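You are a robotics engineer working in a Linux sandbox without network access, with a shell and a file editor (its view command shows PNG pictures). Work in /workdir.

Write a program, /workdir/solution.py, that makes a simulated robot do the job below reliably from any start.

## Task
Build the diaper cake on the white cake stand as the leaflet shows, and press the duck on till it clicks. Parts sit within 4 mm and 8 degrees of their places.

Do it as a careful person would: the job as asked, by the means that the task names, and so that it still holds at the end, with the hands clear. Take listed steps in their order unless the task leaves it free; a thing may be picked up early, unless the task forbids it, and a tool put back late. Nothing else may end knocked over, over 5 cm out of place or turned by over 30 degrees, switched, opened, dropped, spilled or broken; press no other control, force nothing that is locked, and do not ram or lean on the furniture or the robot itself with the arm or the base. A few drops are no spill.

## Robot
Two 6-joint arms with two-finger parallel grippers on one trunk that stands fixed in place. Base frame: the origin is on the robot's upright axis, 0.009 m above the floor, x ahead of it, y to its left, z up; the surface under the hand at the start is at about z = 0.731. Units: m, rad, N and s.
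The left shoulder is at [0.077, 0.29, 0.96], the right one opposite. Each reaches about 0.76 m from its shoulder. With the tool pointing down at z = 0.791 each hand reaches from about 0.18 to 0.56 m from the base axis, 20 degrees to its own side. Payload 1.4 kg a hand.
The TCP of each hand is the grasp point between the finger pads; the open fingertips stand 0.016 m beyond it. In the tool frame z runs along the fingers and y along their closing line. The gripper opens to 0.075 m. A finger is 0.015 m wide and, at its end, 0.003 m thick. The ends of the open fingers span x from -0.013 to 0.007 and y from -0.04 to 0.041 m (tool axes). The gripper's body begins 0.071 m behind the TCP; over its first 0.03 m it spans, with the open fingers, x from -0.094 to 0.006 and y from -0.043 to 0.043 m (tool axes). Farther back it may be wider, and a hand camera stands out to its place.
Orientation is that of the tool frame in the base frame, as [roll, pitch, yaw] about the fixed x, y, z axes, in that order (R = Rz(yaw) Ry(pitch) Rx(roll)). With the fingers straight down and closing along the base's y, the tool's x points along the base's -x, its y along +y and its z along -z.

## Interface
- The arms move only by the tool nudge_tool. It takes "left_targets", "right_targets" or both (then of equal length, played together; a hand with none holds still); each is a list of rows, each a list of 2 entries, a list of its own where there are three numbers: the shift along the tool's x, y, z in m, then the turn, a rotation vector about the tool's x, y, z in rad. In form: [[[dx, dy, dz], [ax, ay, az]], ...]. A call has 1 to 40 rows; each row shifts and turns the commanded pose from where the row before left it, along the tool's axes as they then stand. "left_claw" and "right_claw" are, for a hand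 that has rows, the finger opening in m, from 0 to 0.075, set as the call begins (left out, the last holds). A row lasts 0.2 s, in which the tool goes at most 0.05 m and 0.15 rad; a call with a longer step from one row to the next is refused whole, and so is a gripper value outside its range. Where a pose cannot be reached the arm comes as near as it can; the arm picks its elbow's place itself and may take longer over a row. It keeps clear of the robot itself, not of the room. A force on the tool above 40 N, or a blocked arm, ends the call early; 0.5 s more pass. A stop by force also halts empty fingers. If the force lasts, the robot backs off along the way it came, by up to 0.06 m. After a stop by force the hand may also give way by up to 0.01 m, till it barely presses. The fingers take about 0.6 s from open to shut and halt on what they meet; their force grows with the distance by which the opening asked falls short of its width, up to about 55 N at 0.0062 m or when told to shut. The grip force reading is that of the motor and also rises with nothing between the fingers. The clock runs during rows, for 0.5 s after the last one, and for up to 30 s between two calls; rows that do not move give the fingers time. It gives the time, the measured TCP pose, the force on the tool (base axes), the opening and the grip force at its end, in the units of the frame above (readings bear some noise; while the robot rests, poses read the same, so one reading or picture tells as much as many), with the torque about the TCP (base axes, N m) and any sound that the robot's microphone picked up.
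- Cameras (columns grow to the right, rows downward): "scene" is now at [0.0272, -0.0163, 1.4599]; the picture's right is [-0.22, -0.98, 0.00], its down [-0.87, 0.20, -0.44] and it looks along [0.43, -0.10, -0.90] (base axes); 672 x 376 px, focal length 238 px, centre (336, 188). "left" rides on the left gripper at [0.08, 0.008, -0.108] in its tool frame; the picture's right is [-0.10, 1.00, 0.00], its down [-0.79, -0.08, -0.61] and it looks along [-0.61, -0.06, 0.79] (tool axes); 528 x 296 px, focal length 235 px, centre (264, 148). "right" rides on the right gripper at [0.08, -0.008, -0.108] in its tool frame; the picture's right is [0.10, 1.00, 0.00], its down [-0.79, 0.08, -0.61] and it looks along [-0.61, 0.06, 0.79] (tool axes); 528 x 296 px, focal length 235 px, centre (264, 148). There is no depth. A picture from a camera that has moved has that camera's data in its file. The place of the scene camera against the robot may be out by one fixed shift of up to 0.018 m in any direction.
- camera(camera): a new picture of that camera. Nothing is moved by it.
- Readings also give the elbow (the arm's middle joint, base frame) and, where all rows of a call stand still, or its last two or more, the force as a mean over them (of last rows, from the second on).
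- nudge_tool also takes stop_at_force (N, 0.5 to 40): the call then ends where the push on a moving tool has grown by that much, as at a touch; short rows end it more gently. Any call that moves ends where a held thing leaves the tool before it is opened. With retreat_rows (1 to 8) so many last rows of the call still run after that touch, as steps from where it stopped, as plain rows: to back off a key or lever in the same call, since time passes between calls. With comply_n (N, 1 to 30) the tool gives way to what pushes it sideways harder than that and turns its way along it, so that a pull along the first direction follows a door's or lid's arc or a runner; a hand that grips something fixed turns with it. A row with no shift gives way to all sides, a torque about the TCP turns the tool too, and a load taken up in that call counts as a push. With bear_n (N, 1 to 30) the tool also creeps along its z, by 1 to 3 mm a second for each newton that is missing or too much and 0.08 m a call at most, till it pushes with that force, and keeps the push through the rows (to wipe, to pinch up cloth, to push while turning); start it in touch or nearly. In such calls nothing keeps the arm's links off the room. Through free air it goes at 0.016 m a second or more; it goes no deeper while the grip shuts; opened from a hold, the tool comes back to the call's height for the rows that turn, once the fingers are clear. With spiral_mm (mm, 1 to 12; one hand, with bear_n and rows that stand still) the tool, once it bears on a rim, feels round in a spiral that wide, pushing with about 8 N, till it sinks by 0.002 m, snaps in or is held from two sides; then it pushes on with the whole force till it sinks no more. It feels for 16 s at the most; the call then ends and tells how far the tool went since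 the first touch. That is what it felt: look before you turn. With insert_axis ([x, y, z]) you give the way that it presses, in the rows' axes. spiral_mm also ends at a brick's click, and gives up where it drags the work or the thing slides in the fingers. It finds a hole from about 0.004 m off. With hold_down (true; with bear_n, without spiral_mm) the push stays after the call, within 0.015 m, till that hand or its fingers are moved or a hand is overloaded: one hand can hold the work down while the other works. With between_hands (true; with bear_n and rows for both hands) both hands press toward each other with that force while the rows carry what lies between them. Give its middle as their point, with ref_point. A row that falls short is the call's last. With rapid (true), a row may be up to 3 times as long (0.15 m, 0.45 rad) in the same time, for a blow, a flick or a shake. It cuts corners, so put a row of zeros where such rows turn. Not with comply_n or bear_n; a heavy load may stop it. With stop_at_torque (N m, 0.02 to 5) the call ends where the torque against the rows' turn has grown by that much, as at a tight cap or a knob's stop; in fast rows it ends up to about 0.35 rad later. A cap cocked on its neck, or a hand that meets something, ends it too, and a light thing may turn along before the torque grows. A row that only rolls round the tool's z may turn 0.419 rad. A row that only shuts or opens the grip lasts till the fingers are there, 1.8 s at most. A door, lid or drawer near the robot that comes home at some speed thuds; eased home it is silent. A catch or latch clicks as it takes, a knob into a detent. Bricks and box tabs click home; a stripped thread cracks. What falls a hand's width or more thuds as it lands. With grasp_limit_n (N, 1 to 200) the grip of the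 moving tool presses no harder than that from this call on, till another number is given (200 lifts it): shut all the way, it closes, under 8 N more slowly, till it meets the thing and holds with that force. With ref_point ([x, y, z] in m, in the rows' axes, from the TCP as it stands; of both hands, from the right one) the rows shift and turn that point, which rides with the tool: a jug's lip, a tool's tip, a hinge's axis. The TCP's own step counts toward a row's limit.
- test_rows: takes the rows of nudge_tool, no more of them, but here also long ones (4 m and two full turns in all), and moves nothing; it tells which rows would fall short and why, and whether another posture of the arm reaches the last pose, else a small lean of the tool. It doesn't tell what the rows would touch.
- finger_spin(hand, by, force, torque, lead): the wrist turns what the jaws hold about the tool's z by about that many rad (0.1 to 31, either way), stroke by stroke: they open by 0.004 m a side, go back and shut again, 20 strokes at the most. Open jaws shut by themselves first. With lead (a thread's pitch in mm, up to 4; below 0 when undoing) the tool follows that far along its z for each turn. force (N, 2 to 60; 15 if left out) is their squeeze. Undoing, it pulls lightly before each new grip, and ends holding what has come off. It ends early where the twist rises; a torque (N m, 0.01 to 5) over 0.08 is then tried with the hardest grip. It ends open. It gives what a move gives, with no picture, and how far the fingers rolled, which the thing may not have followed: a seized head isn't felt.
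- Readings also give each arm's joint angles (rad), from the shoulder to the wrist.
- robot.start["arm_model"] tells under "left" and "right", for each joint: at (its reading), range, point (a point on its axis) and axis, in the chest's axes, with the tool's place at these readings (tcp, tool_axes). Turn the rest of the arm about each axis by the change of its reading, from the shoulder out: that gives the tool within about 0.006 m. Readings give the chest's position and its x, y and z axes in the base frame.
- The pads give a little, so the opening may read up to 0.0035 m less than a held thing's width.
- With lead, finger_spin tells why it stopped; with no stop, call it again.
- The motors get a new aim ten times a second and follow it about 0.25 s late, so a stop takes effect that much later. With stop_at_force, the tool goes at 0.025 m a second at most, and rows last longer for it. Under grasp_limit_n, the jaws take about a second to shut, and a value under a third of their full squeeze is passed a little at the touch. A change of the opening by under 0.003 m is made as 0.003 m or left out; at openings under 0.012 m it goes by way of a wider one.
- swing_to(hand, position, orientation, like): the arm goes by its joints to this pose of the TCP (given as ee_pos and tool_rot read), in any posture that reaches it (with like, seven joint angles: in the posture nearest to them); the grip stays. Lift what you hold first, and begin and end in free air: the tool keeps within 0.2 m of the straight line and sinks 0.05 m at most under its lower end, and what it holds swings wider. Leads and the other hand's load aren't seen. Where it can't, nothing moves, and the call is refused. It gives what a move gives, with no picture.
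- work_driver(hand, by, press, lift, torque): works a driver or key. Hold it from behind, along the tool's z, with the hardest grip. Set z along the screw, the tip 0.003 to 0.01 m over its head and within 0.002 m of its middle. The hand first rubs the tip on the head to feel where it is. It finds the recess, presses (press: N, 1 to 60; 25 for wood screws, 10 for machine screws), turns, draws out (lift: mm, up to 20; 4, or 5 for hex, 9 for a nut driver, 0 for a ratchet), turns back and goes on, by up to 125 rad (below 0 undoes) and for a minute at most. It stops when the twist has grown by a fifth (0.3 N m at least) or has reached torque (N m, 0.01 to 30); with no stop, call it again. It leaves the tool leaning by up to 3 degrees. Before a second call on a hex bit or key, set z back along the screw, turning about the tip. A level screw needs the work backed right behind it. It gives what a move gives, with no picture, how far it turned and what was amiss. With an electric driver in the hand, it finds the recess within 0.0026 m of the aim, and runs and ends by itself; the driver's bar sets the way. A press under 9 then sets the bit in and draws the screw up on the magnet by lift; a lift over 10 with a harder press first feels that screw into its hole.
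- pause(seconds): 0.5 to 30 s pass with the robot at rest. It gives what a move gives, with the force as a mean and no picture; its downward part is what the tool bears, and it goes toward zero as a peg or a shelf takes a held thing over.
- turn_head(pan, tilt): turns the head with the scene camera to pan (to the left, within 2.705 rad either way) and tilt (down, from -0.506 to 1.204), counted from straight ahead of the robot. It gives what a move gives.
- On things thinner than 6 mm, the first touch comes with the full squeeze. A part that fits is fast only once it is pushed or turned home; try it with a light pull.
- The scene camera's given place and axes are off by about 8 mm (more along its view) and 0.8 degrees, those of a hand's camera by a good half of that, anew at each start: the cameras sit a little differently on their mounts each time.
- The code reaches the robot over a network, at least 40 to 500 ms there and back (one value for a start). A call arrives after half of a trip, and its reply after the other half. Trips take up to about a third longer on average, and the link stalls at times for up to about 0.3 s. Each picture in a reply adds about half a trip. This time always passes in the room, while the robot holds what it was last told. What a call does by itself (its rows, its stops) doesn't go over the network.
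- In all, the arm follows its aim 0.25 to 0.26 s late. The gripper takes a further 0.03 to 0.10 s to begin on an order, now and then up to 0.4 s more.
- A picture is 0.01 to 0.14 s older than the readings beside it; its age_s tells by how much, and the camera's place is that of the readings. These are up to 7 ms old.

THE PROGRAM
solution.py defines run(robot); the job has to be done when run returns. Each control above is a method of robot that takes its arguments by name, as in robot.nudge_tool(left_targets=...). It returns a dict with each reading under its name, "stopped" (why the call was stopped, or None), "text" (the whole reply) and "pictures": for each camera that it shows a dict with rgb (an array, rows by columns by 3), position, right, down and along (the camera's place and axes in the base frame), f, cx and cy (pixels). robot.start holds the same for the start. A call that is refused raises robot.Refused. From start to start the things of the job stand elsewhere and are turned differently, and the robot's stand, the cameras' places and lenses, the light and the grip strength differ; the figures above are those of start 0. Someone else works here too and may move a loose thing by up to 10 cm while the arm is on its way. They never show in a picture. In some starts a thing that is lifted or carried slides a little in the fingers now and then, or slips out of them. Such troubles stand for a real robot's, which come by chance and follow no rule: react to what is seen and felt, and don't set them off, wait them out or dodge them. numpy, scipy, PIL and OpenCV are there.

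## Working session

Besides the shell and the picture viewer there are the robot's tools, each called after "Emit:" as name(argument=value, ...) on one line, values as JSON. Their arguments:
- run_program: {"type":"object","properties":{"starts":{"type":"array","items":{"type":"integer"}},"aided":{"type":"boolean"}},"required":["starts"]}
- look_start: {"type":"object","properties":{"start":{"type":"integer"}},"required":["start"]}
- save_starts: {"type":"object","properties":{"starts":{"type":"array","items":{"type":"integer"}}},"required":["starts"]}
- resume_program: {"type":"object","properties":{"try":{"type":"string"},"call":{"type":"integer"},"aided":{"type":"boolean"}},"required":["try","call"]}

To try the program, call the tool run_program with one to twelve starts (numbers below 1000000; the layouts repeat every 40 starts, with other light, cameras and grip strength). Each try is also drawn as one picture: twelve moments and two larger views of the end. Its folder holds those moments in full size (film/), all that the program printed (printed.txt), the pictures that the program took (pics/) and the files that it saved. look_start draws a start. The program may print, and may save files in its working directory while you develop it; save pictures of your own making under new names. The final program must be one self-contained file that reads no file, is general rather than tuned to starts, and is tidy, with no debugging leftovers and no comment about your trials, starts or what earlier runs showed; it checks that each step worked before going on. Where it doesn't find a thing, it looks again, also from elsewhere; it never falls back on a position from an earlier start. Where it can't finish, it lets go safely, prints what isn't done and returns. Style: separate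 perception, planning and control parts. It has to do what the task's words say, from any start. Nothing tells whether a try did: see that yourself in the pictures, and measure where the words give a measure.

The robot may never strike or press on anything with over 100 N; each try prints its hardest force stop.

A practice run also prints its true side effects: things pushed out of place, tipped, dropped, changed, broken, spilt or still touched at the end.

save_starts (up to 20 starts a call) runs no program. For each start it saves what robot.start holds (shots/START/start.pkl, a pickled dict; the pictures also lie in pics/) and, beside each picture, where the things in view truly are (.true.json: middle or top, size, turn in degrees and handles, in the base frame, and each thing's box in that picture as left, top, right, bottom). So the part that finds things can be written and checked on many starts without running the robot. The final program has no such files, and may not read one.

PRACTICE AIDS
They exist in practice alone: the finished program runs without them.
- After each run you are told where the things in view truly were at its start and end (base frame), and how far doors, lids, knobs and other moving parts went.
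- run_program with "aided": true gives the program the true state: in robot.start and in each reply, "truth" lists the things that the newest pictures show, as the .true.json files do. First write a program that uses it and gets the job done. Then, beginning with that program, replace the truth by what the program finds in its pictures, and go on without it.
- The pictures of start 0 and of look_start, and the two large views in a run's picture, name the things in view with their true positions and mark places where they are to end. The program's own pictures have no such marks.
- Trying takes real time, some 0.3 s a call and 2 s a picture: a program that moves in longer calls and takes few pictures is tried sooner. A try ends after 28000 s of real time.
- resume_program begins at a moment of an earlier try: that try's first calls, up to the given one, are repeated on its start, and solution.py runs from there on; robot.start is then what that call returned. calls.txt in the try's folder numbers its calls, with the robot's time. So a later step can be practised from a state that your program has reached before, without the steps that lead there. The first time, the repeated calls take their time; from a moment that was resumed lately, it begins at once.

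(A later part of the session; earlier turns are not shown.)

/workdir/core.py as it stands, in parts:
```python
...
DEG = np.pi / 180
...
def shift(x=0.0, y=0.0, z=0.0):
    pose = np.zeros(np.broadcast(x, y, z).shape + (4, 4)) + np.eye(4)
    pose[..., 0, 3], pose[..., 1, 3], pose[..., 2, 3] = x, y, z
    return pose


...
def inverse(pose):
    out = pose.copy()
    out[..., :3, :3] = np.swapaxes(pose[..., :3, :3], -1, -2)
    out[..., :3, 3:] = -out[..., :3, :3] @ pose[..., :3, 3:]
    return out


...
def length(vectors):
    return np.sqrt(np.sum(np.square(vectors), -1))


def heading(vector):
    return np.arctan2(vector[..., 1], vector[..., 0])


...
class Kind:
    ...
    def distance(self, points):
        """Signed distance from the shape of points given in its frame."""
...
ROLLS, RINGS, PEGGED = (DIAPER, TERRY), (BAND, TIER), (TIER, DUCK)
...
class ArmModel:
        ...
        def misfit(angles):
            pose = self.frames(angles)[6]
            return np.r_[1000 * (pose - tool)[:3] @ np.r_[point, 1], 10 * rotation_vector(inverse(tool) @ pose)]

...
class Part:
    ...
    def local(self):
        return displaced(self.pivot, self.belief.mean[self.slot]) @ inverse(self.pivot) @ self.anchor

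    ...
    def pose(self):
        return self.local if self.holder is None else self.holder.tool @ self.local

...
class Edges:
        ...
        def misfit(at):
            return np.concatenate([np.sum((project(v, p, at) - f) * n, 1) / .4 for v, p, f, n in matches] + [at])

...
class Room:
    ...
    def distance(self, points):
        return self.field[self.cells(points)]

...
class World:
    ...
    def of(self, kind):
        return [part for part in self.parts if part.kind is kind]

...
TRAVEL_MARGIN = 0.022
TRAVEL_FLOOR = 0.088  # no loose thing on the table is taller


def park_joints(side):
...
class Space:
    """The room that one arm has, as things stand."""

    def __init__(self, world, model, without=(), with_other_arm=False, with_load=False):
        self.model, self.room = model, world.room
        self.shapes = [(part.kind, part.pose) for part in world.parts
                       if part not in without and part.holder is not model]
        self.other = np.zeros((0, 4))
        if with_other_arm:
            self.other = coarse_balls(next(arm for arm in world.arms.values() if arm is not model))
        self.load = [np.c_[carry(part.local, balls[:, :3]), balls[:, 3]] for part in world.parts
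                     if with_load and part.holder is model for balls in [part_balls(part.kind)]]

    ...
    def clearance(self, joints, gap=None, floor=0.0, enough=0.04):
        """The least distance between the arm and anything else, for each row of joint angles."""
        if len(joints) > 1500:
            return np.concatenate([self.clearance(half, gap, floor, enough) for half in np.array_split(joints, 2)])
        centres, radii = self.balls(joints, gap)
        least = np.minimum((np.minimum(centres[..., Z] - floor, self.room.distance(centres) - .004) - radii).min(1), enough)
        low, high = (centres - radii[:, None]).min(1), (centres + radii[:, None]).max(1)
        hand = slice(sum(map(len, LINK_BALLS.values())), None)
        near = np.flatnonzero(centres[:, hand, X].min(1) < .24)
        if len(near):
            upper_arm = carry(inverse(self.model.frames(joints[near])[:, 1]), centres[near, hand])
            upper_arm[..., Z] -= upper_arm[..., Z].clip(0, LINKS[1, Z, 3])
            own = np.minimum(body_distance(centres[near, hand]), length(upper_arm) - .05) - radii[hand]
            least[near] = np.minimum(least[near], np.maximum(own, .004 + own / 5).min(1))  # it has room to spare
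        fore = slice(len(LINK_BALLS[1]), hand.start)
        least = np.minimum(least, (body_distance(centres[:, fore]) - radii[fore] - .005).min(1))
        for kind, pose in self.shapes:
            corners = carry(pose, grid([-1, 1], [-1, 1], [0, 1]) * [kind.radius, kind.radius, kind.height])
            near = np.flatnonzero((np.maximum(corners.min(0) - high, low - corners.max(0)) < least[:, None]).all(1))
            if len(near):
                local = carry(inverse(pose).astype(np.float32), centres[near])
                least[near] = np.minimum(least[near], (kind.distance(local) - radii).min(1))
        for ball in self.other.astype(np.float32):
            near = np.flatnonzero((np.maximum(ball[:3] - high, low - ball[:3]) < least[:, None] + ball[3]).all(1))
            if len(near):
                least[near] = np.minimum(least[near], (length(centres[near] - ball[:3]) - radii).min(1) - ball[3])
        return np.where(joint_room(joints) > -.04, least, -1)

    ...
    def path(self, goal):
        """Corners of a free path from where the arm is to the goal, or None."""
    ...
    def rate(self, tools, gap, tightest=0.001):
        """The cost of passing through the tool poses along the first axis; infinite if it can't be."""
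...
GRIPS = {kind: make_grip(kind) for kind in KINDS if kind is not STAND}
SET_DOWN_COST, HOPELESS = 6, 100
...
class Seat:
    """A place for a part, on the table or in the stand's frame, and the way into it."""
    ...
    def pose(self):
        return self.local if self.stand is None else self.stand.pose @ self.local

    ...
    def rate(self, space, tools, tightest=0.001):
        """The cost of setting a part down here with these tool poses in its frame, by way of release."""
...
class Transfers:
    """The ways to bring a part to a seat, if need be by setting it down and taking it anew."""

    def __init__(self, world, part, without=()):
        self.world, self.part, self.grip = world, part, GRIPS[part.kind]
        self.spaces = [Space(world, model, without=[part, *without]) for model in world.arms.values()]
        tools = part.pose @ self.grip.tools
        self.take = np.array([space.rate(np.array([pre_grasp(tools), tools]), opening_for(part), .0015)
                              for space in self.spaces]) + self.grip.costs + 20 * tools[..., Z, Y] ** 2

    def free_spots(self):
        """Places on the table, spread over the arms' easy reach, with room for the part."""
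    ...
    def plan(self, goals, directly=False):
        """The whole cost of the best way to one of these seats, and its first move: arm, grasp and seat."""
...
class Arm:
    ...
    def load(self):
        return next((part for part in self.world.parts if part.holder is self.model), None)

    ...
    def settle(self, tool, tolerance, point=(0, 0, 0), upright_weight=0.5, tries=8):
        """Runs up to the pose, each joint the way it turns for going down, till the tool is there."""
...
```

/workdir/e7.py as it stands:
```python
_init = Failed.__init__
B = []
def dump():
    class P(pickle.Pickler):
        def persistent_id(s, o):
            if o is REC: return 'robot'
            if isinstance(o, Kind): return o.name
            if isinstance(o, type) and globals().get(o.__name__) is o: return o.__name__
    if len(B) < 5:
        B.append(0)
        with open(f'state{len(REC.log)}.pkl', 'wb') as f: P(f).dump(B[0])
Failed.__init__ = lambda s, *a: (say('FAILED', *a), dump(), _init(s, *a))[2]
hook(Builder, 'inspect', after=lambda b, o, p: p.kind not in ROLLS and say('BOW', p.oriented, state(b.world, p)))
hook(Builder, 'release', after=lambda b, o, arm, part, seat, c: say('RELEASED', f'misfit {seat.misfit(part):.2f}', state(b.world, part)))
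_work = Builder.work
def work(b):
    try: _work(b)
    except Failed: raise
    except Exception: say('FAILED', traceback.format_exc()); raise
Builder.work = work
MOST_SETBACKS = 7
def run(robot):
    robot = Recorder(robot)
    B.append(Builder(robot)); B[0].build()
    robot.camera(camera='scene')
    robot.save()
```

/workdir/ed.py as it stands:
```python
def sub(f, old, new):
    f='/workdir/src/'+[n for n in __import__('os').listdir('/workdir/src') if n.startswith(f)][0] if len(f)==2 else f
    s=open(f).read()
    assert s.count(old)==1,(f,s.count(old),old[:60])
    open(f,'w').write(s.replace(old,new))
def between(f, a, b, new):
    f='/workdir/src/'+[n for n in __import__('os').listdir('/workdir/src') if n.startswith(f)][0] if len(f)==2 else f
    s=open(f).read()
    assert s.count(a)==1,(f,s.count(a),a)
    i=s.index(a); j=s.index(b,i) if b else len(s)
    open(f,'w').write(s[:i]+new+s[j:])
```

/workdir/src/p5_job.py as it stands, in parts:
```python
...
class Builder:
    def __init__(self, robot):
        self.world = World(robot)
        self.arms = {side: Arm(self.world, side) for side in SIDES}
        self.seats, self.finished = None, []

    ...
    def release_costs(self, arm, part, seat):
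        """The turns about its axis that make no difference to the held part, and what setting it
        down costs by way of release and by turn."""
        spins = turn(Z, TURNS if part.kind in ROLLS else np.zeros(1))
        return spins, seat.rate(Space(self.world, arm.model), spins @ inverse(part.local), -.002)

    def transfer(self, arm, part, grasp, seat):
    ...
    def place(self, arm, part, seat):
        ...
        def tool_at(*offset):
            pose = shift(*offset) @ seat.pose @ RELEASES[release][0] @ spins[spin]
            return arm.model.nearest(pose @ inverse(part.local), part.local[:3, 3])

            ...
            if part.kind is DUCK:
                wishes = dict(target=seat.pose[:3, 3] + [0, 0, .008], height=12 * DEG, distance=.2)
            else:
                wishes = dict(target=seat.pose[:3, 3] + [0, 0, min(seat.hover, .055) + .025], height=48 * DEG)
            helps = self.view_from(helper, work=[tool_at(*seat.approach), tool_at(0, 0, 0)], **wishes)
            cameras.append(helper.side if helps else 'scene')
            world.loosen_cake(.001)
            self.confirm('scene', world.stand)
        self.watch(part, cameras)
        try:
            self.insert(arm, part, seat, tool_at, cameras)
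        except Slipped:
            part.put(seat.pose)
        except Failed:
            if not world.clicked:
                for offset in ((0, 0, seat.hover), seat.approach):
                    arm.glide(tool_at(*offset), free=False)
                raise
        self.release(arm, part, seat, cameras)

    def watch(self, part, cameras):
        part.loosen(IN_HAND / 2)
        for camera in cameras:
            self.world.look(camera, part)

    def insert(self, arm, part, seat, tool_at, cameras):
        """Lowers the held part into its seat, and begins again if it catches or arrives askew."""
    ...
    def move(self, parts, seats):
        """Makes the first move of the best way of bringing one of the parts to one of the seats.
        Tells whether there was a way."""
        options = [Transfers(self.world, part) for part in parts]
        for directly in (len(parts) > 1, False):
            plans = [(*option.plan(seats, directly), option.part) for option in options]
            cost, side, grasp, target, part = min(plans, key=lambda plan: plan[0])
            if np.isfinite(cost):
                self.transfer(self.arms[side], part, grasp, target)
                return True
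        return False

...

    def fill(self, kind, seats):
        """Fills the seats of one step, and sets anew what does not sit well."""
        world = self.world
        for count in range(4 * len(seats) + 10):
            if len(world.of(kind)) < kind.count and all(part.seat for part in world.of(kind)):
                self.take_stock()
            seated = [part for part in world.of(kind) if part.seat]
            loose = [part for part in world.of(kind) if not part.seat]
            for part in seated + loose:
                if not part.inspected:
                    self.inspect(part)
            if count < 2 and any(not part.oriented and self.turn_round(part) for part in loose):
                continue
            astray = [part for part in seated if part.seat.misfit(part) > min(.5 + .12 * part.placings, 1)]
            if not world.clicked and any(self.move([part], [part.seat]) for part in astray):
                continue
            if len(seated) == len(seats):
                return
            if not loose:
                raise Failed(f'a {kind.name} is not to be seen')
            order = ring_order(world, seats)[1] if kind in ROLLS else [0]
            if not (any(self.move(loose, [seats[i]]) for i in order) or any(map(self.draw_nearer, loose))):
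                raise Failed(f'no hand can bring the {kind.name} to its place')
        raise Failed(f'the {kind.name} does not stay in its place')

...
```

```bash
cd /workdir && cat src/p2_world.py
```

```text
def templates(kind):
    """For each way in which the kind rests on the table, the usual one first: its pose there,
    the yaws to try (counted from the line of sight), groups of points with the colour that they
    show, and groups of points just outside it."""
    whole, near = round_angles(16), np.pi + np.linspace(-1, 1, 7)
    if kind is STAND:
        inside = [(circle(.09, PLATE_TOP, whole[2:-1]), WHITE), (circle(.05, DISC_TOP, near), WHITE),
                  (grid([0], [-.014, 0, .014], [.025, .045]), WOOD)]
        return [(np.eye(4), [0], inside, np.split(circle(.114, PLATE_TOP / 2, whole), 2))]
    if kind in RINGS:
        radius = kind.tubes[-1][1]
        inside = [(np.vstack([circle(radius, z, near) for z in (.016, .03)]), BLUE),
                  (circle(radius - .003, .035, near + np.pi), WHITE)]
        outside = np.vstack([circle(kind.radius + .01, 0, near), circle(radius + .012, kind.height, near + np.pi)])
        return [(np.eye(4), [0], inside, [outside, circle(kind.radius + .01, .01, whole[[4, 5, 11, 12]])])]
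    if kind is DUCK:
        inside = [(grid([-.015, 0, .015], [0], [.031]), YELLOW), (grid([.008, .016], [0], [.054]), YELLOW)]
        profile = np.array([[x, 0, z] for x, z in ((.025, .002), (-.025, .002), (0, -.016), (.042, .03),
                                                   (-.044, .025), (-.016, .064), (.014, .078))])
        socket = (grid([-.006, 0, .006], [0], [.004]), BLUE)
        return ([(rest, round_angles(24), inside + [socket], [profile, profile])
                 for rest in (DUCK_LYING, mirrored(DUCK_LYING))]
                + [(np.eye(4), round_angles(24), inside, np.split(circle(.045, .03, whole), 2))])
    colour = kind.tubes[0][4]
    upright = (np.eye(4), [0], [(np.vstack([circle(.018, z, near[1::2]) for z in (.01, .022)]), colour),
                                (np.vstack([grid([0], [-.013, .013], [.066, .08]), [[.013, 0, .083]]]), colour)],
               [np.vstack([grid([0], [y], [0, .03, .06, .08]), [[.02, y * .7, .085], [.03, 0, .085]]])
                for y in (-.028, .028)] + [circle(.03, 0, near[::3])])
    lying = (ROLL_LYING, np.arange(90, 270, 15) * DEG,
             [(grid([0], [-.012, .012], [z, z + .022]), colour) for z in (.008, .055)],
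             [grid([0], [y], [.01, .042, .075]) for y in (-.036, .036)]
             + [grid([0], [-.014, .014], [z]) for z in (-.024, .109)])
    return [upright, lying]


def detect(view, kind, template, spots, known):
    """The best (score, pose) of the template on the table near these spots, with the pixels of the
    known shapes left out."""
    rest, yaws, inside, outside = template
    usable = (view.hidden == 0) & ~covered(view, known)

    def likeness(poses, points, colour, unseen):
        row, column = view.index(view.project(carry(poses, points)))
        return np.where(usable[row, column], view.colours[row, column, colour], unseen).mean(1)

    def scores(places):
        poses = shift(*places[:, :2].T) @ turn(Z, heading(places[:, :2] - view.eye[:2]) + places[:, 2]) @ rest
        within = [likeness(poses, points, colour, .25) for points, colour in inside]
        around = [.25 + .75 * likeness(poses, points, WOOD, .7) - .25 * likeness(poses, points, inside[0][1], 0)
                  for points in outside]
        return np.prod(within, 0) * np.sqrt(np.prod(np.maximum(around, 0), 0)), poses

    def explained(pose):
        """How much of its colours a pose accounts for, less what it wrongly covers."""
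        in_sight, area, matching, _ = presence(view, (kind, pose), known)
        return area * in_sight * (matching - .5)

    if len(yaws) > 1:
        row, column = view.index(view.project(np.c_[spots, np.full(len(spots), ROLL_RADIUS)]))
        spots = spots[usable[row, column] & (view.colours[row, column, inside[0][1]] > .5)]
    if not len(spots):
        return 0.0, np.eye(4)
    places = np.c_[np.repeat(spots, len(yaws), 0), np.tile(yaws, len(spots))]
    places = places[np.argsort(-scores(places)[0])[:30]]
    fine = grid(np.linspace(-.004, .004, 5), np.linspace(-.004, .004, 5), [0])
    total, poses = scores((places[:, None] + fine).reshape(-1, 3))
    tops = total.reshape(len(places), -1).argmax(1) + len(fine) * np.arange(len(places))
    rivals = []
    for top in tops[total[tops] >= (.55 if len(yaws) > 1 else 1) * total.max()]:
        alike = (abs(total - total[top]) <= .07 * total[top]) & (length((poses - poses[top]).reshape(-1, 16)) < .01)
        rivals.append(shift(*poses[alike, :3, 3].mean(0) - poses[top, :3, 3]) @ poses[top])
    return total.max(), max(rivals, key=explained)


def covered(view, shapes):
    """Which pixels the shapes cover, each taken as its convex pieces."""
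    mask = np.zeros(view.hidden.shape, np.uint8)
    for kind, pose in shapes:
        clouds = [np.vstack([circle(outer, z, round_angles(24)) for z in (bottom, top)])
                  for _, outer, bottom, top, _ in kind.tubes]
        ball = grid(*[[-1, -.35, .35, 1]] * 3)
        clouds += [carry(frame, ball / length(ball)[:, None] * half) for frame, half, _ in kind.eggs]
        for cloud in clouds:
            if view.depth(carry(pose, cloud)).min() > .02:
                cv2.fillConvexPoly(mask, cv2.convexHull(np.rint(view.project(carry(pose, cloud))).astype(np.int32)), 1)
    return cv2.dilate(mask, np.ones((3, 3), np.uint8)) > 0


class Room:
    """The table and all that is not a part, as the scene camera sees them."""
    CELL = 0.01
    LOW, HIGH = np.array([-.2, -1, 0]), np.array([1.1, 1, .7])
    CLUTTER_HEIGHT = 0.28

    def __init__(self, view):
        self.view = view
        self.wood = cv2.morphologyEx((view.colours[..., WOOD] > .6).astype(np.uint8), cv2.MORPH_OPEN, np.ones((3, 3)))
        _, labels, stats, _ = cv2.connectedComponentsWithStats(self.wood)
        large = (labels > 0) & (stats[labels, cv2.CC_STAT_AREA] > 1500)
        hull = cv2.fillConvexPoly(np.zeros_like(self.wood), cv2.convexHull(np.argwhere(large)[:, ::-1].astype(np.int32)), 1)
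        self.axes = [np.arange(low, high, self.CELL) for low, high in zip(self.LOW, self.HIGH)]
        self.floor = grid(*self.axes[:2], [0]).reshape(len(self.axes[X]), -1, 3)
        self.table = hull[view.index(view.project(self.floor))] > 0
        self.table &= (abs(view.project(self.floor) - view.centre) < view.centre).all(-1)
        self.spots = self.floor[self.table][:, :2]
        self.inland = ndimage.distance_transform_edt(self.table, self.CELL)  # how far the table's edge is
        self.bare, self.field, self.free = self.table, None, None

    def map_clutter(self, shapes):
        """Takes whatever on the table is neither wood nor a part to be as tall as the view allows."""
        view = self.view
        strange = (self.wood == 0) & (view.hidden == 0) & ~ndimage.binary_dilation(covered(view, shapes), iterations=2)
        strange = ndimage.binary_closing(ndimage.binary_opening(strange, np.ones((5, 5))), np.ones((9, 9)))
        cells = grid(*self.axes).reshape(self.floor.shape[:2] + (-1, 3))
        solid = np.logical_and.accumulate(strange[view.index(view.project(cells))], 2)
        solid &= (self.table & (body_distance(self.floor) > .02))[..., None] & (cells[..., Z] < self.CLUTTER_HEIGHT)
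        self.field = ndimage.distance_transform_edt(~solid, self.CELL).astype(np.float32) - self.CELL / 2
        seen = view.shows(view.project(self.floor))
        self.bare = self.table & ~solid[..., 0]
        self.free = ndimage.distance_transform_edt(self.bare & seen, self.CELL)[self.table]

    def cells(self, points):
        cell = np.rint((points - self.LOW) / self.CELL).clip(0, [len(axis) - 1 for axis in self.axes]).astype(int)
        return cell[..., X], cell[..., Y], cell[..., Z]

    def distance(self, points):
        return self.field[self.cells(points)]

    def shows_table(self, eye, rays):
        """Which rays end on the bare table, rather than on the pale wall, floor or leaflet."""
        return self.bare[self.cells(eye - rays * eye[Z] / np.minimum(rays[:, Z:], -1e-3))[:2]]


class World:
    """What is known about the arms and the parts, and the looking that keeps it up to date."""

    def __init__(self, robot):
        self.robot, self.belief = robot, Belief()
        self.arms = {side: ArmModel(self.belief, side) for side in SIDES}
        self.head_slot = self.belief.new_slot(all_ways(.012, .012))
        self.belief.loosen([self.head_slot] + [arm.shoulder_slot for arm in self.arms.values()], [0, 0, .007, 0, 0, 0])
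        self.inventory = [Part(self.belief, kind) for kind in KINDS for _ in range(kind.count)]
        self.stand, self.room = self.inventory[0], None
        self.clicked = False  # whether the duck has been heard to click
        self.balances = {name: np.zeros(2) for name in ('scene', *SIDES)}
        self.read(robot.start)
        for side, arm in self.arms.items():
            tool = arm.nominal_shoulder @ link_frames(arm.joints)[6]
            arm.mount = inverse(tool) @ View(robot.start['pictures'][side], side, self.balances[side]).pose

    def read(self, reply):
        for side, arm in self.arms.items():
            tool = make_pose(reply[side + '_ee_pos'], Rotation.from_euler('xyz', reply[side + '_tool_rot']))
            joints = solve_joints(inverse(arm.nominal_shoulder) @ shift(z=-TABLE_HEIGHT) @ tool)
            self.belief.loosen([arm.offset_slot], .0012 * np.sqrt(abs(joints - arm.joints)))
            arm.joints, arm.gap = joints, reply[side + '_finger_gap']
        if any(sound in (reply.get('heard') or '') for sound in ('click', 'snap')):
            self.clicked |= any(length(duck.middle - self.stand.middle - [0, 0, .128]) < .02 for duck in self.of(DUCK))

    @property
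    def parts(self):
        return [part for part in self.inventory if part.anchor is not None]

    @property
    def missing(self):
        return [part for part in self.inventory if part.anchor is None]

    @property
    def cake(self):
        return [part for part in self.parts if part.seat or part is self.stand]

    def of(self, kind):
        return [part for part in self.parts if part.kind is kind]

    def shapes(self, without=()):
        return [(part.kind, part.pose) for part in self.parts if part not in without]

    def camera(self, view):
        """The true pose of the view's camera, and how the belief moves it."""
        if view.name in self.arms:
            arm = self.arms[view.name]
            return arm.tool @ arm.mount, arm.effect()
        pose = displaced(view.told_pose, self.belief.mean[self.head_slot])
        return pose, self.belief.effect(self.head_slot, pose[:3, 3])

    def picture(self, name):
        view = View(self.robot.camera(camera=name)['pictures'][name], name, self.balances[name], self.room)
        view.pose = self.camera(view)[0]
        view.hide([piece + [0, 0, 0, .0003 if arm.side == name else .002 if arm.calibrated else .012]
                   for arm in self.arms.values() for piece in arm.pieces()[:3 if arm.side == name else None]])
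        return view

    def fit(self, view, limit=18):
        return fit_outlines(self.belief, view, lambda: self.camera(view), self.parts, limit)

    def gone(self, view):
        """The parts in whose place the view shows bare table."""
        shapes = self.shapes()
        signs = [presence(view, shape, shapes) for shape in shapes]
        return [part for part, (in_sight, _, _, bare) in zip(self.parts, signs)
                for edges, share in [borne_out(view.support, [part])]
                if in_sight > .25 and bare > .78 - .4 * in_sight and part.holder is None and (edges < 20 or share < .6)]

    def adopt(self, part, pose):
        part.put(pose)
        if part.lost_at and length((pose - part.lost_at.pose)[:3, 3]) < .8 * part.kind.radius:
            part.seat = part.lost_at
        part.loosen(part.doubt * (.5 if part.seat else 2.5))
        if self.of(STAND) and part.kind in RINGS and length(pose[:3, 3] - self.stand.pose[:3, 3]) < STAND.radius + part.kind.radius:
            part.loosen([0, 0, .004, .07, .07, 0])  # it may lean on the stand

    def fallen_poses(self, view, part):
        """Where a part that went missing at or on the way to its seat may be, other than on the table."""
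        seat = part.lost_at
        if not seat or not self.of(STAND) or any(other.seat is seat for other in self.parts):
            return []
        slides = shift(*grid(*[np.arange(-.05, .051, .004)] * 2).T)
        return [slides[best_motion(view, [(BAND, seat.pose)], slides)] @ seat.pose if part.kind is BAND else seat.pose]

    def bears_out(self, view, part, pose):
        """The share of the part's outline that a close view shows near this pose."""
        before = self.belief.state
        self.adopt(part, pose)
        edges, share = self.fit(view, 10)[part]
        self.belief.state = before
        view.pose = self.camera(view)[0]
        part.lose()
        return share * (edges > 30)

    def open_spots(self):
        """The spots of the table that the stand does not cover."""
        spots = self.room.spots
        return spots[length(spots - self.stand.middle[:2]) > STAND.radius + .01] if self.of(STAND) else spots

    def search(self, view):
        """Forgets the parts that are gone from their places, and looks for all that are missing.
        Returns the spots that deserve a closer look, the likeliest first."""
        for part in self.gone(view):
            part.lose()
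        for part in self.missing:
            if part.kind is not DUCK:
                score, pose = detect(view, part.kind, templates(part.kind)[0], self.open_spots(), self.shapes())
                if score > .55:
                    self.adopt(part, pose)
        hunches = []
        for part in self.missing:
            known = self.shapes()
            for _ in range(3):
                found = [detect(view, part.kind, each, self.open_spots(), known) for each in templates(part.kind)]
                found += [(.3, pose) for pose in self.fallen_poses(view, part)]
                shares = [view.name != 'scene' and score > .2 and self.bears_out(view, part, pose) for score, pose in found]
                if max(shares) > .65:
                    self.adopt(part, found[np.argmax(shares)][1])
                    break
                score, pose = max(found, key=lambda each: each[0])
                known.append((part.kind, pose))
                hunches.append((score + found[0][0], part, pose[:2] @ [0, 0, part.kind.height / 2, 1]))
        if self.parts:
            self.fit(view, 3 if view.name == 'scene' else 10)
        self.room.map_clutter(self.shapes())
        spots = []
        for score, part, spot in sorted(hunches, key=lambda hunch: -hunch[0]):
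            if score > .1 and part in self.missing and all(length(spot - other) > .06 for other in spots):
                spots.append(spot)
        return spots

    def survey(self):
        """Takes stock of the table with the scene camera. The arms should be out of its way."""
        view = self.look('scene', self.stand) if self.stand in self.parts else self.picture('scene')
        self.room = view.room = Room(view)
        return self.search(view)

    def loosen_cake(self, whole, each=0.0):
        """Allows for the stand having slid and turned with all that is on it, and for that having shifted."""
        self.belief.loosen([part.slot for part in self.cake], on_table(whole))
        spin = np.zeros(len(self.belief.mean))
        for part in self.cake:
            spin[part.slot] = 5 * whole * np.r_[np.cross([0, 0, 1], part.middle - self.stand.middle), 0, 0, 1]
            part.loosen(on_table(each * bool(part.seat)))
        self.belief.cov += np.outer(spin, spin)

    def follow_cake(self, view):
        """Shifts the whole cake to where the view shows it."""
        steps = grid(*[np.arange(-.12, .121, .005)] * 2, [0])
        best = best_motion(view, [(part.kind, part.pose) for part in self.cake], shift(*steps.T))
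        for part in self.cake:
            self.belief.mean[part.slot[:3]] += steps[best]
        self.loosen_cake(.006)

    def explanations(self, view, suspect):
        """What may have happened if some parts fit the view badly: those parts, the share of their
        outline that dispels the doubt, how to allow for it, and how many pixels to search then."""
        if view.name in self.arms:
            yield self.parts, .85, lambda: self.belief.loosen([self.arms[view.name].offset_slot], .008), 30
        if suspect is self.stand:
            yield self.cake, .85, lambda: self.loosen_cake(.008), 36
            yield self.cake, .5, lambda: self.follow_cake(view), 18
        elif suspect and suspect.holder and suspect.holder.side != view.name:
            yield [suspect], .85, lambda: self.belief.loosen([suspect.holder.offset_slot], .01), 30
        elif suspect:
            yield [suspect], .85, lambda: suspect.loosen(suspect.doubt), 36
            yield [suspect], .6, lambda: suspect.loosen(2.5 * suspect.doubt + bool(suspect.seat) * all_ways(.004, .1)), 70
        for part in self.parts:
            if part not in (suspect, self.stand) and not part.holder and view.support[part][0] > 30:
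                yield [part], .45, lambda: part.loosen(part.doubt), 36

    def look(self, name, suspect=None):
        """Corrects the belief by a new picture. The suspect part may have been moved or have slid in
        the fingers; that is believed if the picture then fits clearly better."""
        view = self.picture(name)
        if name in self.arms and not self.arms[name].calibrated:
            turning, cov = self.arms[name].effect()[3:], self.belief.cov
            gain = cov @ turning.T @ np.linalg.inv(turning @ cov @ turning.T + np.eye(3) * .01 ** 2)
            self.belief.mean += gain @ rough_turn(view, self.shapes())
            self.arms[name].calibrated = True
        prior = self.belief.state
        view.support = self.fit(view)
        for witnesses, enough, allow, limit in self.explanations(view, suspect):
            share = borne_out(view.support, witnesses)[1]
            if share < enough:
                best, self.belief.state = self.belief.state, prior
                view.pose = self.camera(view)[0]
                allow()
                loosened, support = self.belief.state, self.fit(view, limit)
                edges, new_share = borne_out(support, witnesses)
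                gain, least = (.1, .45) if len(witnesses) > 1 else (.15, .45 if witnesses == [suspect] and not suspect.seat else .7)
                if edges >= 15 and new_share > max(share + gain, least):
                    view.support, prior = support, loosened
                else:
                    self.belief.state = best
        view.pose = self.camera(view)[0]
        return view
```

```bash
cd /workdir && cat > t_ev2.py <<'E'
from tools import *
run,n=int(sys.argv[1]),int(sys.argv[2])
log,L=pickle.load(open(f'runs/{run:03d}_start{n}/log.pkl','rb'))
for l in L:
    if not int(sys.argv[3])<l[0]<int(sys.argv[4]): continue
    c=[p for k,p in l[4] if k=='cake stand'][0][:3,3];o=[]
    for k,p in l[4]:
        d=p[:3,3]-c
        if k=='diaper roll' and length(d[:2])<.08: o.append((round(heading(d)/DEG),round(length(d[:2])*1e3)))
    print(l[0],l[1],sorted(o), round(heading([p for k,p in l[4] if k=='cake stand'][0][:3,0])/DEG,1))
E
python t_ev2.py 21 8 400 510; cat src/p1_see.py | sed -n 1,150p
```

```text
403 scene [(-143, 49), (-93, 50), (-42, 49), (9, 50), (60, 49), (113, 71), (161, 50)] 1.7
404 right [(-143, 49), (-93, 50), (-42, 49), (9, 50), (60, 49), (112, 71), (161, 49)] 1.7
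405 left [(-143, 49), (-93, 50), (-42, 49), (9, 50), (60, 49), (112, 71), (162, 49)] 1.8
407 right [(-143, 49), (-93, 50), (-42, 49), (9, 50), (60, 49), (116, 49), (162, 49)] 1.8
408 left [(-143, 49), (-93, 50), (-42, 49), (9, 50), (60, 49), (117, 49), (162, 49)] 1.8
416 right [(-143, 49), (-93, 51), (-42, 49), (9, 50), (60, 49), (114, 47), (162, 49)] 1.9
417 left [(-143, 49), (-93, 51), (-42, 49), (9, 50), (60, 49), (114, 47), (162, 49)] 1.9
419 right [(-143, 50), (-93, 51), (-42, 49), (9, 50), (60, 49), (117, 47), (162, 49)] 1.9
420 left [(-143, 50), (-93, 51), (-42, 49), (9, 50), (60, 48), (117, 47), (163, 49)] 1.9
428 right [(-142, 50), (-94, 51), (-42, 49), (9, 50), (60, 48), (112, 48), (169, 51)] 2.0
429 left [(-142, 50), (-94, 51), (-42, 49), (9, 50), (60, 49), (112, 48), (169, 51)] 2.0
433 right [(-142, 51), (-94, 51), (-42, 49), (9, 50), (60, 48), (112, 50), (169, 51)] 1.9
434 left [(-142, 51), (-94, 51), (-42, 49), (9, 50), (60, 48), (113, 50), (169, 51)] 1.9
437 right [(-143, 51), (-94, 51), (-42, 49), (9, 50), (60, 48), (113, 50), (169, 52)] 1.9
439 right [(-143, 51), (-94, 51), (-42, 49), (8, 49), (60, 48), (113, 50), (169, 52)] 1.8
441 scene [(-143, 51), (-94, 51), (-42, 49), (8, 49), (60, 48), (113, 50), (169, 52)] 1.8
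442 right [(-143, 51), (-94, 51), (-42, 49), (8, 49), (60, 48), (113, 50), (169, 52)] 1.8
451 right [(-143, 51), (-94, 51), (-42, 49), (8, 49), (60, 48), (113, 50), (169, 52)] 1.8
454 right [(-143, 51), (-94, 50), (-42, 49), (8, 49), (60, 48), (113, 50), (169, 52)] 1.9
461 right [(-143, 51), (-94, 50), (-42, 49), (8, 49), (60, 48), (113, 50), (169, 52)] 1.9
463 right [(-143, 51), (-94, 50), (-42, 49), (8, 49), (59, 48), (113, 50), (169, 52)] 1.8
465 scene [(-143, 51), (-94, 51), (-42, 49), (8, 49), (60, 48), (113, 50), (170, 52)] 1.9
466 right [(-143, 51), (-94, 51), (-42, 49), (8, 49), (60, 48), (113, 50), (170, 52)] 1.9
475 right [(-143, 51), (-94, 51), (-42, 49), (8, 49), (60, 48), (113, 50), (169, 52)] 1.9
478 scene [(-142, 51), (-93, 51), (-42, 49), (8, 49), (60, 48), (113, 50), (170, 52)] 2.0
479 right [(-142, 51), (-93, 51), (-42, 49), (8, 49), (60, 48), (113, 50), (170, 52)] 2.0
480 left [(-143, 51), (-93, 51), (-42, 49), (8, 49), (60, 48), (113, 50), (169, 52)] 1.9
482 right [(-143, 51), (-93, 51), (-42, 49), (8, 49), (60, 48), (113, 50), (170, 52)] 1.9
483 left [(-143, 51), (-93, 51), (-42, 49), (8, 50), (60, 48), (113, 50), (169, 52)] 1.9
496 right [(-143, 51), (-93, 51), (-43, 49), (8, 50), (60, 48), (113, 50), (169, 52)] 1.9
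497 left [(-143, 51), (-93, 51), (-42, 49), (8, 50), (60, 48), (113, 50), (169, 52)] 1.9
501 right [(-143, 51), (-93, 51), (-43, 49), (8, 50), (60, 48), (113, 50), (169, 52)] 1.9
502 left [(-143, 51), (-93, 51), (-42, 49), (8, 50), (60, 48), (113, 50), (169, 52)] 1.9
505 right [(-143, 51), (-93, 51), (-43, 49), (8, 50), (60, 48), (113, 50), (169, 52)] 1.8
507 right [(-142, 51), (-94, 51), (-42, 49), (8, 50), (60, 48), (113, 50), (169, 52)] 1.8
509 scene [(-142, 51), (-94, 50), (-43, 49), (8, 50), (60, 48), (113, 49), (169, 52)] 1.8


# ======================================================================================
# Perception: one Kalman filter holds the errors of arms and cameras and the parts' poses.
# Each picture corrects it by how far the parts' outlines lie from where they are expected.
# ======================================================================================

def on_table(spread, yaw=0.0):
    """Uncertainty of a pose that can only slide and turn on its support."""
    return np.array([spread, spread, 0, 0, 0, yaw])


def all_ways(spread, angle):
    return np.repeat([spread, angle], 3)


class Belief:
    """Mean and covariance of all small corrections, in slots of six numbers."""

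    def __init__(self):
        self.mean, self.cov = np.zeros(0), np.zeros((0, 0))

    @property
    def state(self):
        return self.mean.copy(), self.cov.copy()

    @state.setter
    def state(self, state):
        self.mean, self.cov = state[0].copy(), state[1].copy()

    def new_slot(self, spread):
        slot = len(self.mean) + np.arange(6)
        self.mean, self.cov = np.pad(self.mean, (0, 6)), np.pad(self.cov, (0, 6))
        self.loosen([slot], spread)
        return slot

    def loosen(self, slots, spread):
        """Allows for one unknown change that all these slots share."""
        for a in slots:
            for b in slots:
                self.cov[a, b] += np.square(spread)

    def restart(self, slot, spread):
        self.mean[slot] = self.cov[slot] = self.cov[:, slot] = 0
        self.loosen([slot], spread)

    def effect(self, slot, origin, axes=np.eye(3)):
        """The world motion (shift at the world's origin, turn) per unit of each number."""
        motion = np.zeros((6, len(self.mean)))
        motion[:3, slot[:3]] = motion[3:, slot[3:]] = axes
        motion[:3, slot[3:]] = np.cross(origin, axes.T).T
        return motion


class ArmModel:
    """Where an arm truly is, given its readings."""

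    def __init__(self, belief, side):
        self.belief, self.side = belief, side
        self.nominal_shoulder = shift(.06, .3 * SIDES[side], .96 - TABLE_HEIGHT)
        self.shoulder_slot = belief.new_slot([.003, .003, .003, .015, .015, 0])
        self.offset_slot = belief.new_slot([.012, .015, .02, .03, .03, .03])
        self.slack_slot = belief.new_slot([.0015, .0007, .0007, .001, .002, .002])
        self.sag_slot = belief.new_slot([0, .006, .006, .01, .01, .01])
        self.tool_slot = belief.new_slot(all_ways(.002, .01))
        self.joints, self.gap = np.zeros(6), WIDE_OPEN
        self.slack = np.zeros(6)  # from -1 to 1: which way each joint moved last
        self.mount = None  # the hand camera in the tool frame
        self.calibrated = False
        self.setbacks = []  # joint angles at which something went wrong

    @property
    def shoulder(self):
        return displaced(self.nominal_shoulder, self.belief.mean[self.shoulder_slot])

    @property
    def tool_error(self):
        return displaced(np.eye(4), self.belief.mean[self.tool_slot])

    @property
    def tool(self):
        return self.frames(self.joints, self.slack)[6]

    @staticmethod
    def levers(joints):
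        """The lever with which the hand's weight turns each joint."""
        frames = link_frames(joints)
        axes = np.stack([frames[..., i, :3, axis] for i, axis in enumerate(JOINT_AXES)], -2)
        arm = carry(frames[..., 6, :, :], np.array([[-.025, 0, -.09]])) - frames[..., :6, :3, 3]
        return axes[..., Y] * arm[..., X] - axes[..., X] * arm[..., Y]

    def joint_errors(self, joints, slack):
        mean = self.belief.mean
        return mean[self.offset_slot] + mean[self.slack_slot] * slack + mean[self.sag_slot] * self.levers(joints)

    def frames(self, joints, slack=0.0):
        frames = self.shoulder @ link_frames(joints + self.joint_errors(joints, slack))
        frames[..., 6, :, :] = frames[..., 6, :, :] @ self.tool_error
        return frames

    def solve(self, tool, slack=0.0):
        """The readings at which the tool truly has this pose."""
        joints = solve_joints(inverse(self.shoulder) @ tool @ inverse(self.tool_error))
        return joints - self.joint_errors(joints - self.belief.mean[self.offset_slot], slack)

    def nearest(self, tool, point):
        """This pose or, if a joint's limit forbids it, the least tilted one with the point in the same place."""
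        joints, low, high = self.solve(tool), JOINT_LOW + .012, JOINT_HIGH - .012
        if (joints >= low).all() and (joints <= high).all():
            return tool

        def misfit(angles):
            pose = self.frames(angles)[6]
            return np.r_[1000 * (pose - tool)[:3] @ np.r_[point, 1], 10 * rotation_vector(inverse(tool) @ pose)]

        return self.frames(least_squares(misfit, joints.clip(low + .001, high - .001), bounds=(low, high)).x)[6]

    def effect(self):
        frames = self.frames(self.joints, self.slack)
        motion = (self.belief.effect(self.shoulder_slot, frames[0, :3, 3])
                  + self.belief.effect(self.tool_slot, frames[6, :3, 3], frames[6, :3, :3]))
        axes = frames[range(6), :3, JOINT_AXES]
        per_joint = np.c_[np.cross(frames[:6, :3, 3], axes), axes].T
        motion[:, self.offset_slot] = per_joint
        motion[:, self.slack_slot] = per_joint * self.slack
        motion[:, self.sag_slot] = per_joint * self.levers(self.joints)
        return motion

    def pieces(self, joints=None):
        """Hand and links as groups of balls in the world."""
        frames = self.frames(self.joints, self.slack) if joints is None else self.frames(joints)
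        groups = [(6, balls) for balls in hand_pieces(self.gap)] + list(LINK_BALLS.items())
        return [np.c_[carry(frames[i], balls[:, :3]), balls[:, 3]] for i, balls in groups]


class Part:
    """A part, with its pose in the world or, while held, in the holder's tool frame."""

    def __init__(self, belief, kind):
        self.belief, self.kind = belief, kind
        self.slot = belief.new_slot(np.zeros(6))
        self.anchor = self.pivot = self.holder = None
        self.seat = None  # its place in the cake, while it is there
        self.lost_at = None  # the seat at which it went missing
        self.oriented = kind not in RINGS  # a ring's yaw is known only once its bow is seen
        self.inspected = False  # whether a ring's bow has been looked for since it was set down
        self.placings = 0

    def lose(self):
        self.lost_at = self.seat or self.lost_at
```

```bash
cd /workdir && grep -E "BOW|FAILED|RELEASED|PICK|!!" runs/021_start14/trace.txt | cut -c1-200 | grep -B4 -A8 FAILED; sed -n 150,175p src/p1_see.py
```

```text
293 RELEASED misfit 0.49 diaper at [-38.4 -29.4  63.2] yaw -51 tilt 0.0 est-true [-0.4 -0.4 -0.8] true yaw 75.0 tilt 0
293 PICK left diaper roll [295. 405.  42.] pitch 45 q [ 0.1 -0.   2.6  0.2 -0.7 -1.1] t=753 cpu=79
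330 RELEASED misfit 0.62 diaper at [ -2.2 -49.9  63.2] yaw 0 tilt 0.0 est-true [-0.2 -0.9 -0.8] true yaw 152.0 tilt 0
333 BOW True cake t at [247.  -92.5  21.7] yaw -46 tilt 0.0 est-true [ 0.3  0.8 -0.3] true yaw -46.0 tilt 0
334 FAILED no hand can bring the cake tier to its place
345 BOW True cake t at [245.7 -87.6  21.7] yaw -45 tilt 0.0 est-true [ 0.   1.7 -0.3] true yaw -46.0 tilt 0
345 PICK left cake tier [718.  63.  22.] pitch 52 q [-0.4  1.4  0.6  0.3 -0.5 -0.4] t=852 cpu=89
370 RELEASED misfit 0.54 cake t at [-94.3 248.6  21.7] yaw -80 tilt 0.0 est-true [-1.3  0.4 -0.3] true yaw -81.0 tilt 0
372 BOW True cake t at [-94.2 248.5  21.7] yaw -80 tilt 0.0 est-true [-1.2  0.3 -0.3] true yaw -81.0 tilt 0
372 PICK left cake tier [378. 399.  22.] pitch 30 q [ 0.1  0.6  2.   0.4 -0.5 -1.2] t=892 cpu=91
409 RELEASED misfit 0.19 cake t at [ -0.1  -0.7 127.7] yaw 130 tilt 0.0 est-true [-0.3  0.9 -0.3] true yaw 130.0 tilt 0
420 BOW True cake t at [ -0.   -1.  127.6] yaw 130 tilt 0.0 est-true [-0.3  0.7 -0.4] true yaw 130.0 tilt 0
420 PICK left terry roll [341.  40.  42.] pitch 30 q [-0.8  0.3  2.2  0.1  0.  -0.1] t=966 cpu=96
        self.lost_at = self.seat or self.lost_at
        self.anchor = self.holder = self.seat = None
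        self.oriented, self.inspected = self.kind not in RINGS, False

    def put(self, pose, spread=0.0, holder=None):
        self.anchor, self.holder = pose if holder is None else inverse(holder.tool) @ pose, holder
        self.pivot = shift(*pose[:3] @ [0, 0, self.kind.height / 2, 1]) if holder is None else np.eye(4)
        self.belief.restart(self.slot, spread)

    def loosen(self, spread):
        self.belief.loosen([self.slot], spread)

    @property
    def local(self):
        return displaced(self.pivot, self.belief.mean[self.slot]) @ inverse(self.pivot) @ self.anchor

    @property
    def pose(self):
        return self.local if self.holder is None else self.holder.tool @ self.local

    @property
    def middle(self):
        return self.pose[:3] @ [0, 0, self.kind.height / 2, 1]

    @property
    def doubt(self):
```

```bash
cd /workdir && cat > t_push.py <<'E'
# how far seated rolls get pushed, by phase of the next placement
from tools import *
import glob,re
for run in (20,21):
  for d in sorted(glob.glob(f'runs/{run:03d}_*')):
    log,L=pickle.load(open(d+'/log.pkl','rb'))
    tr=[l.split(None,1) for l in open(d+'/trace.txt') if l[0].isdigit()]
    known=[];out=[];lasti=0
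    for l in L:
        T=l[-1];S=[t for t in T if t['name']=='cake stand']
        if not S: continue
        S=S[0]
        for t in T:
            dd=(np.array(t['centre'])-S['centre'])*1e3+[0,0,105];c=complex(*dd[:2])*np.exp(-1j*S['yaw']*DEG)
            if 'roll' in t['name'] and abs(c)<60 and abs(dd[2]-(63.5 if 'diaper' in t['name'] else 152.5))<1.1 and t['tilt']<2:
                m=[k for k in known if k[0]==t['name'] and abs(k[1]-c)<15]
                if not m: known.append([t['name'],c,l[0]]);continue
                if abs(m[0][1]-c)>2.4:
                    ev=''.join({'gl':'g','se':'s','gr':'G','lo':'.','PI':'P','PL':'L','RE':'R'}.get(x[1][:2],'') for x in tr if l[0]-12<=int(x[0])<=l[0])
                    out.append(f"{t['name'][0]} {m[0][2]}-{l[0]} {abs(m[0][1]-c):.0f}mm {ev}")
                m[0][1:]=c,l[0]
    print(d[5:],out)
E
python t_push.py
```

```text
020_start1 ['d 184-200 4mm sggggg..Ggg.', 'd 205-227 4mm ...g..sggggg.', 'd 252-264 3mm .sggggg.']
020_start10 ['d 321-330 3mm .g..sgggggg.', 'd 436-450 3mm sggggg.']
020_start11 []
020_start16 ['d 643-645 4mm .gsgsGg.L...g.']
020_start21 []
020_start22 []
020_start25 ['d 229-245 3mm sggggg..Ggg.', 'd 276-293 3mm sggggg..Ggg.']
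020_start27 ['d 266-281 3mm .sggggg..Ggg.', 'd 296-298 3mm .gsgsGg.L...g.']
020_start3 []
020_start34 []
020_start4 ['d 218-230 3mm .g..sggggg.']
020_start6 []
021_start11 ['d 346-358 4mm .g..sggggg.']
021_start12 []
021_start13 ['d 327-344 4mm sggggg..Ggg.', 'd 349-374 6mm .g..sggggg.']
021_start14 []
021_start15 []
021_start16 []
021_start28 ['d 328-342 3mm ..sggggg.', 'd 411-413 5mm sGg.L...g.']
021_start30 []
021_start34 []
021_start6 []
021_start8 ['d 320-322 4mm gggsGg.L...g.', 'd 405-407 5mm ggsGg.L...g.', 'd 417-419 3mm ..sggggg..g.', 't 541-556 4mm .sggggg..Ggg.']
021_start9 []
```

```bash
cd /workdir && cp -r src src_v4 && cat > /tmp/e.py <<'E'
import sys; sys.path.insert(0,'/workdir')
from ed import *
sub('p3','''    def __init__(self, world, model, without=(), with_other_arm=False, with_load=False):
        self.model, self.room = model, world.room
''','''    def __init__(self, world, model, without=(), with_other_arm=False, with_load=False, brush=0.0):
        self.model, self.room = model, world.room
        self.brush = brush  # by how much a roll may be brushed aside
''')
sub('p3','''                least[near] = np.minimum(least[near], (kind.distance(local) - radii).min(1))
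''','''                least[near] = np.minimum(least[near], (kind.distance(local) - radii).min(1) + self.brush * (kind in ROLLS))
''')
sub('p3','''    def __init__(self, world, part, without=()):
        self.world, self.part, self.grip = world, part, GRIPS[part.kind]
        self.spaces = [Space(world, model, without=[part, *without]) for model in world.arms.values()]
''','''    def __init__(self, world, part, without=(), brush=0.0):
        self.world, self.part, self.grip = world, part, GRIPS[part.kind]
        self.spaces = [Space(world, model, [part, *without], brush=brush) for model in world.arms.values()]
''')
sub('p3','''TRAVEL_FLOOR = 0.088  # no loose thing on the table is taller
''','''TRAVEL_FLOOR = 0.088  # no loose thing on the table is taller
BRUSH = 0.002  # where there is no other way, the fingers may graze a roll by this much
''')
sub('p5','''        return spins, seat.rate(Space(self.world, arm.model), spins @ inverse(part.local), -.002)
''','''        return spins, np.min([seat.rate(Space(self.world, arm.model, brush=brush), spins @ inverse(part.local), -.002) + extra
                              for brush, extra in ((0, 0), (BRUSH, HOPELESS))], 0)
''')
between('p5','''        options = [Transfers(self.world, part) for part in parts]
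''','''            cost, side, grasp, target, part = min(plans''','''        for directly, brush in ((len(parts) > 1, 0), (False, 0), (False, BRUSH)):
            plans = [(*Transfers(self.world, part, brush=brush).plan(seats, directly), part) for part in parts]
''')
sub('p5','''    def fill(self, kind, seats):''','''    def make_room(self, seat):
        """Takes a roll near this seat out of the ring again. Tells whether there was a way."""
        others = [part for part in self.world.of(seat.kind) if part.seat not in (None, seat)]
        return any(self.move([part], [Seat(part.kind, shift(*spot)) for spot in Transfers(self.world, part).free_spots()])
                   for part in sorted(others, key=lambda part: length(part.middle - seat.pose[:3, 3])))

    def fill(self, kind, seats):''')
sub('p5','''            if not world.clicked and any(self.move([part], [part.seat]) for part in astray):
                continue
''','''            if world.clicked:
                return
            if (any(self.move([part], [part.seat]) for part in astray)
                    or any(self.make_room(part.seat) for part in astray if part.seat.misfit(part) > .88)):
                continue
''')
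sub('p5','''            if not (any(self.move(loose, [seats[i]]) for i in order) or any(map(self.draw_nearer, loose))):
''','''            if any(self.move(loose, [seats[i]]) for i in order):
                continue
            in_reach = any(np.isfinite(Transfers(world, part).take).any() for part in loose)
            if not (in_reach and self.make_room(seats[order[0]]) or any(map(self.draw_nearer, loose))):
''')
sub('p5','''        self.watch(part, cameras)
        try:
''','''        self.watch(part, cameras)
        try:
            if seat.stand:
                arm.settle(tool_at(*seat.approach), .002, part.local[:3, 3])
''')
E
python /tmp/e.py; cat ed.py; grep -n "def move" -A14 src/p5_job.py; python build.py dbg.py e7.py; ls runs/021_start14
```

```text
def sub(f, old, new):
    f='/workdir/src/'+[n for n in __import__('os').listdir('/workdir/src') if n.startswith(f)][0] if len(f)==2 else f
    s=open(f).read()
    assert s.count(old)==1,(f,s.count(old),old[:60])
    open(f,'w').write(s.replace(old,new))
def between(f, a, b, new):
    f='/workdir/src/'+[n for n in __import__('os').listdir('/workdir/src') if n.startswith(f)][0] if len(f)==2 else f
    s=open(f).read()
    assert s.count(a)==1,(f,s.count(a),a)
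    i=s.index(a); j=s.index(b,i) if b else len(s)
    open(f,'w').write(s[:i]+new+s[j:])
297:    def move(self, parts, seats):
298-        """Makes the first move of the best way of bringing one of the parts to one of the seats.
299-        Tells whether there was a way."""
300-        for directly, brush in ((len(parts) > 1, 0), (False, 0), (False, BRUSH)):
301-            plans = [(*Transfers(self.world, part, brush=brush).plan(seats, directly), part) for part in parts]
302-            cost, side, grasp, target, part = min(plans, key=lambda plan: plan[0])
303-            if np.isfinite(cost):
304-                self.transfer(self.arms[side], part, grasp, target)
305-                return True
306-        return False
307-
308-    # ---- The leaflet's steps ----
309-
310-    def turn_round(self, ring):
311-        """Brings a ring whose bow is hidden nearer, and turns it. Tells whether there was a way."""
calls.txt
film
film.png
log.pkl
pics
printed.txt
solution.py
state334.pkl
trace.txt
```

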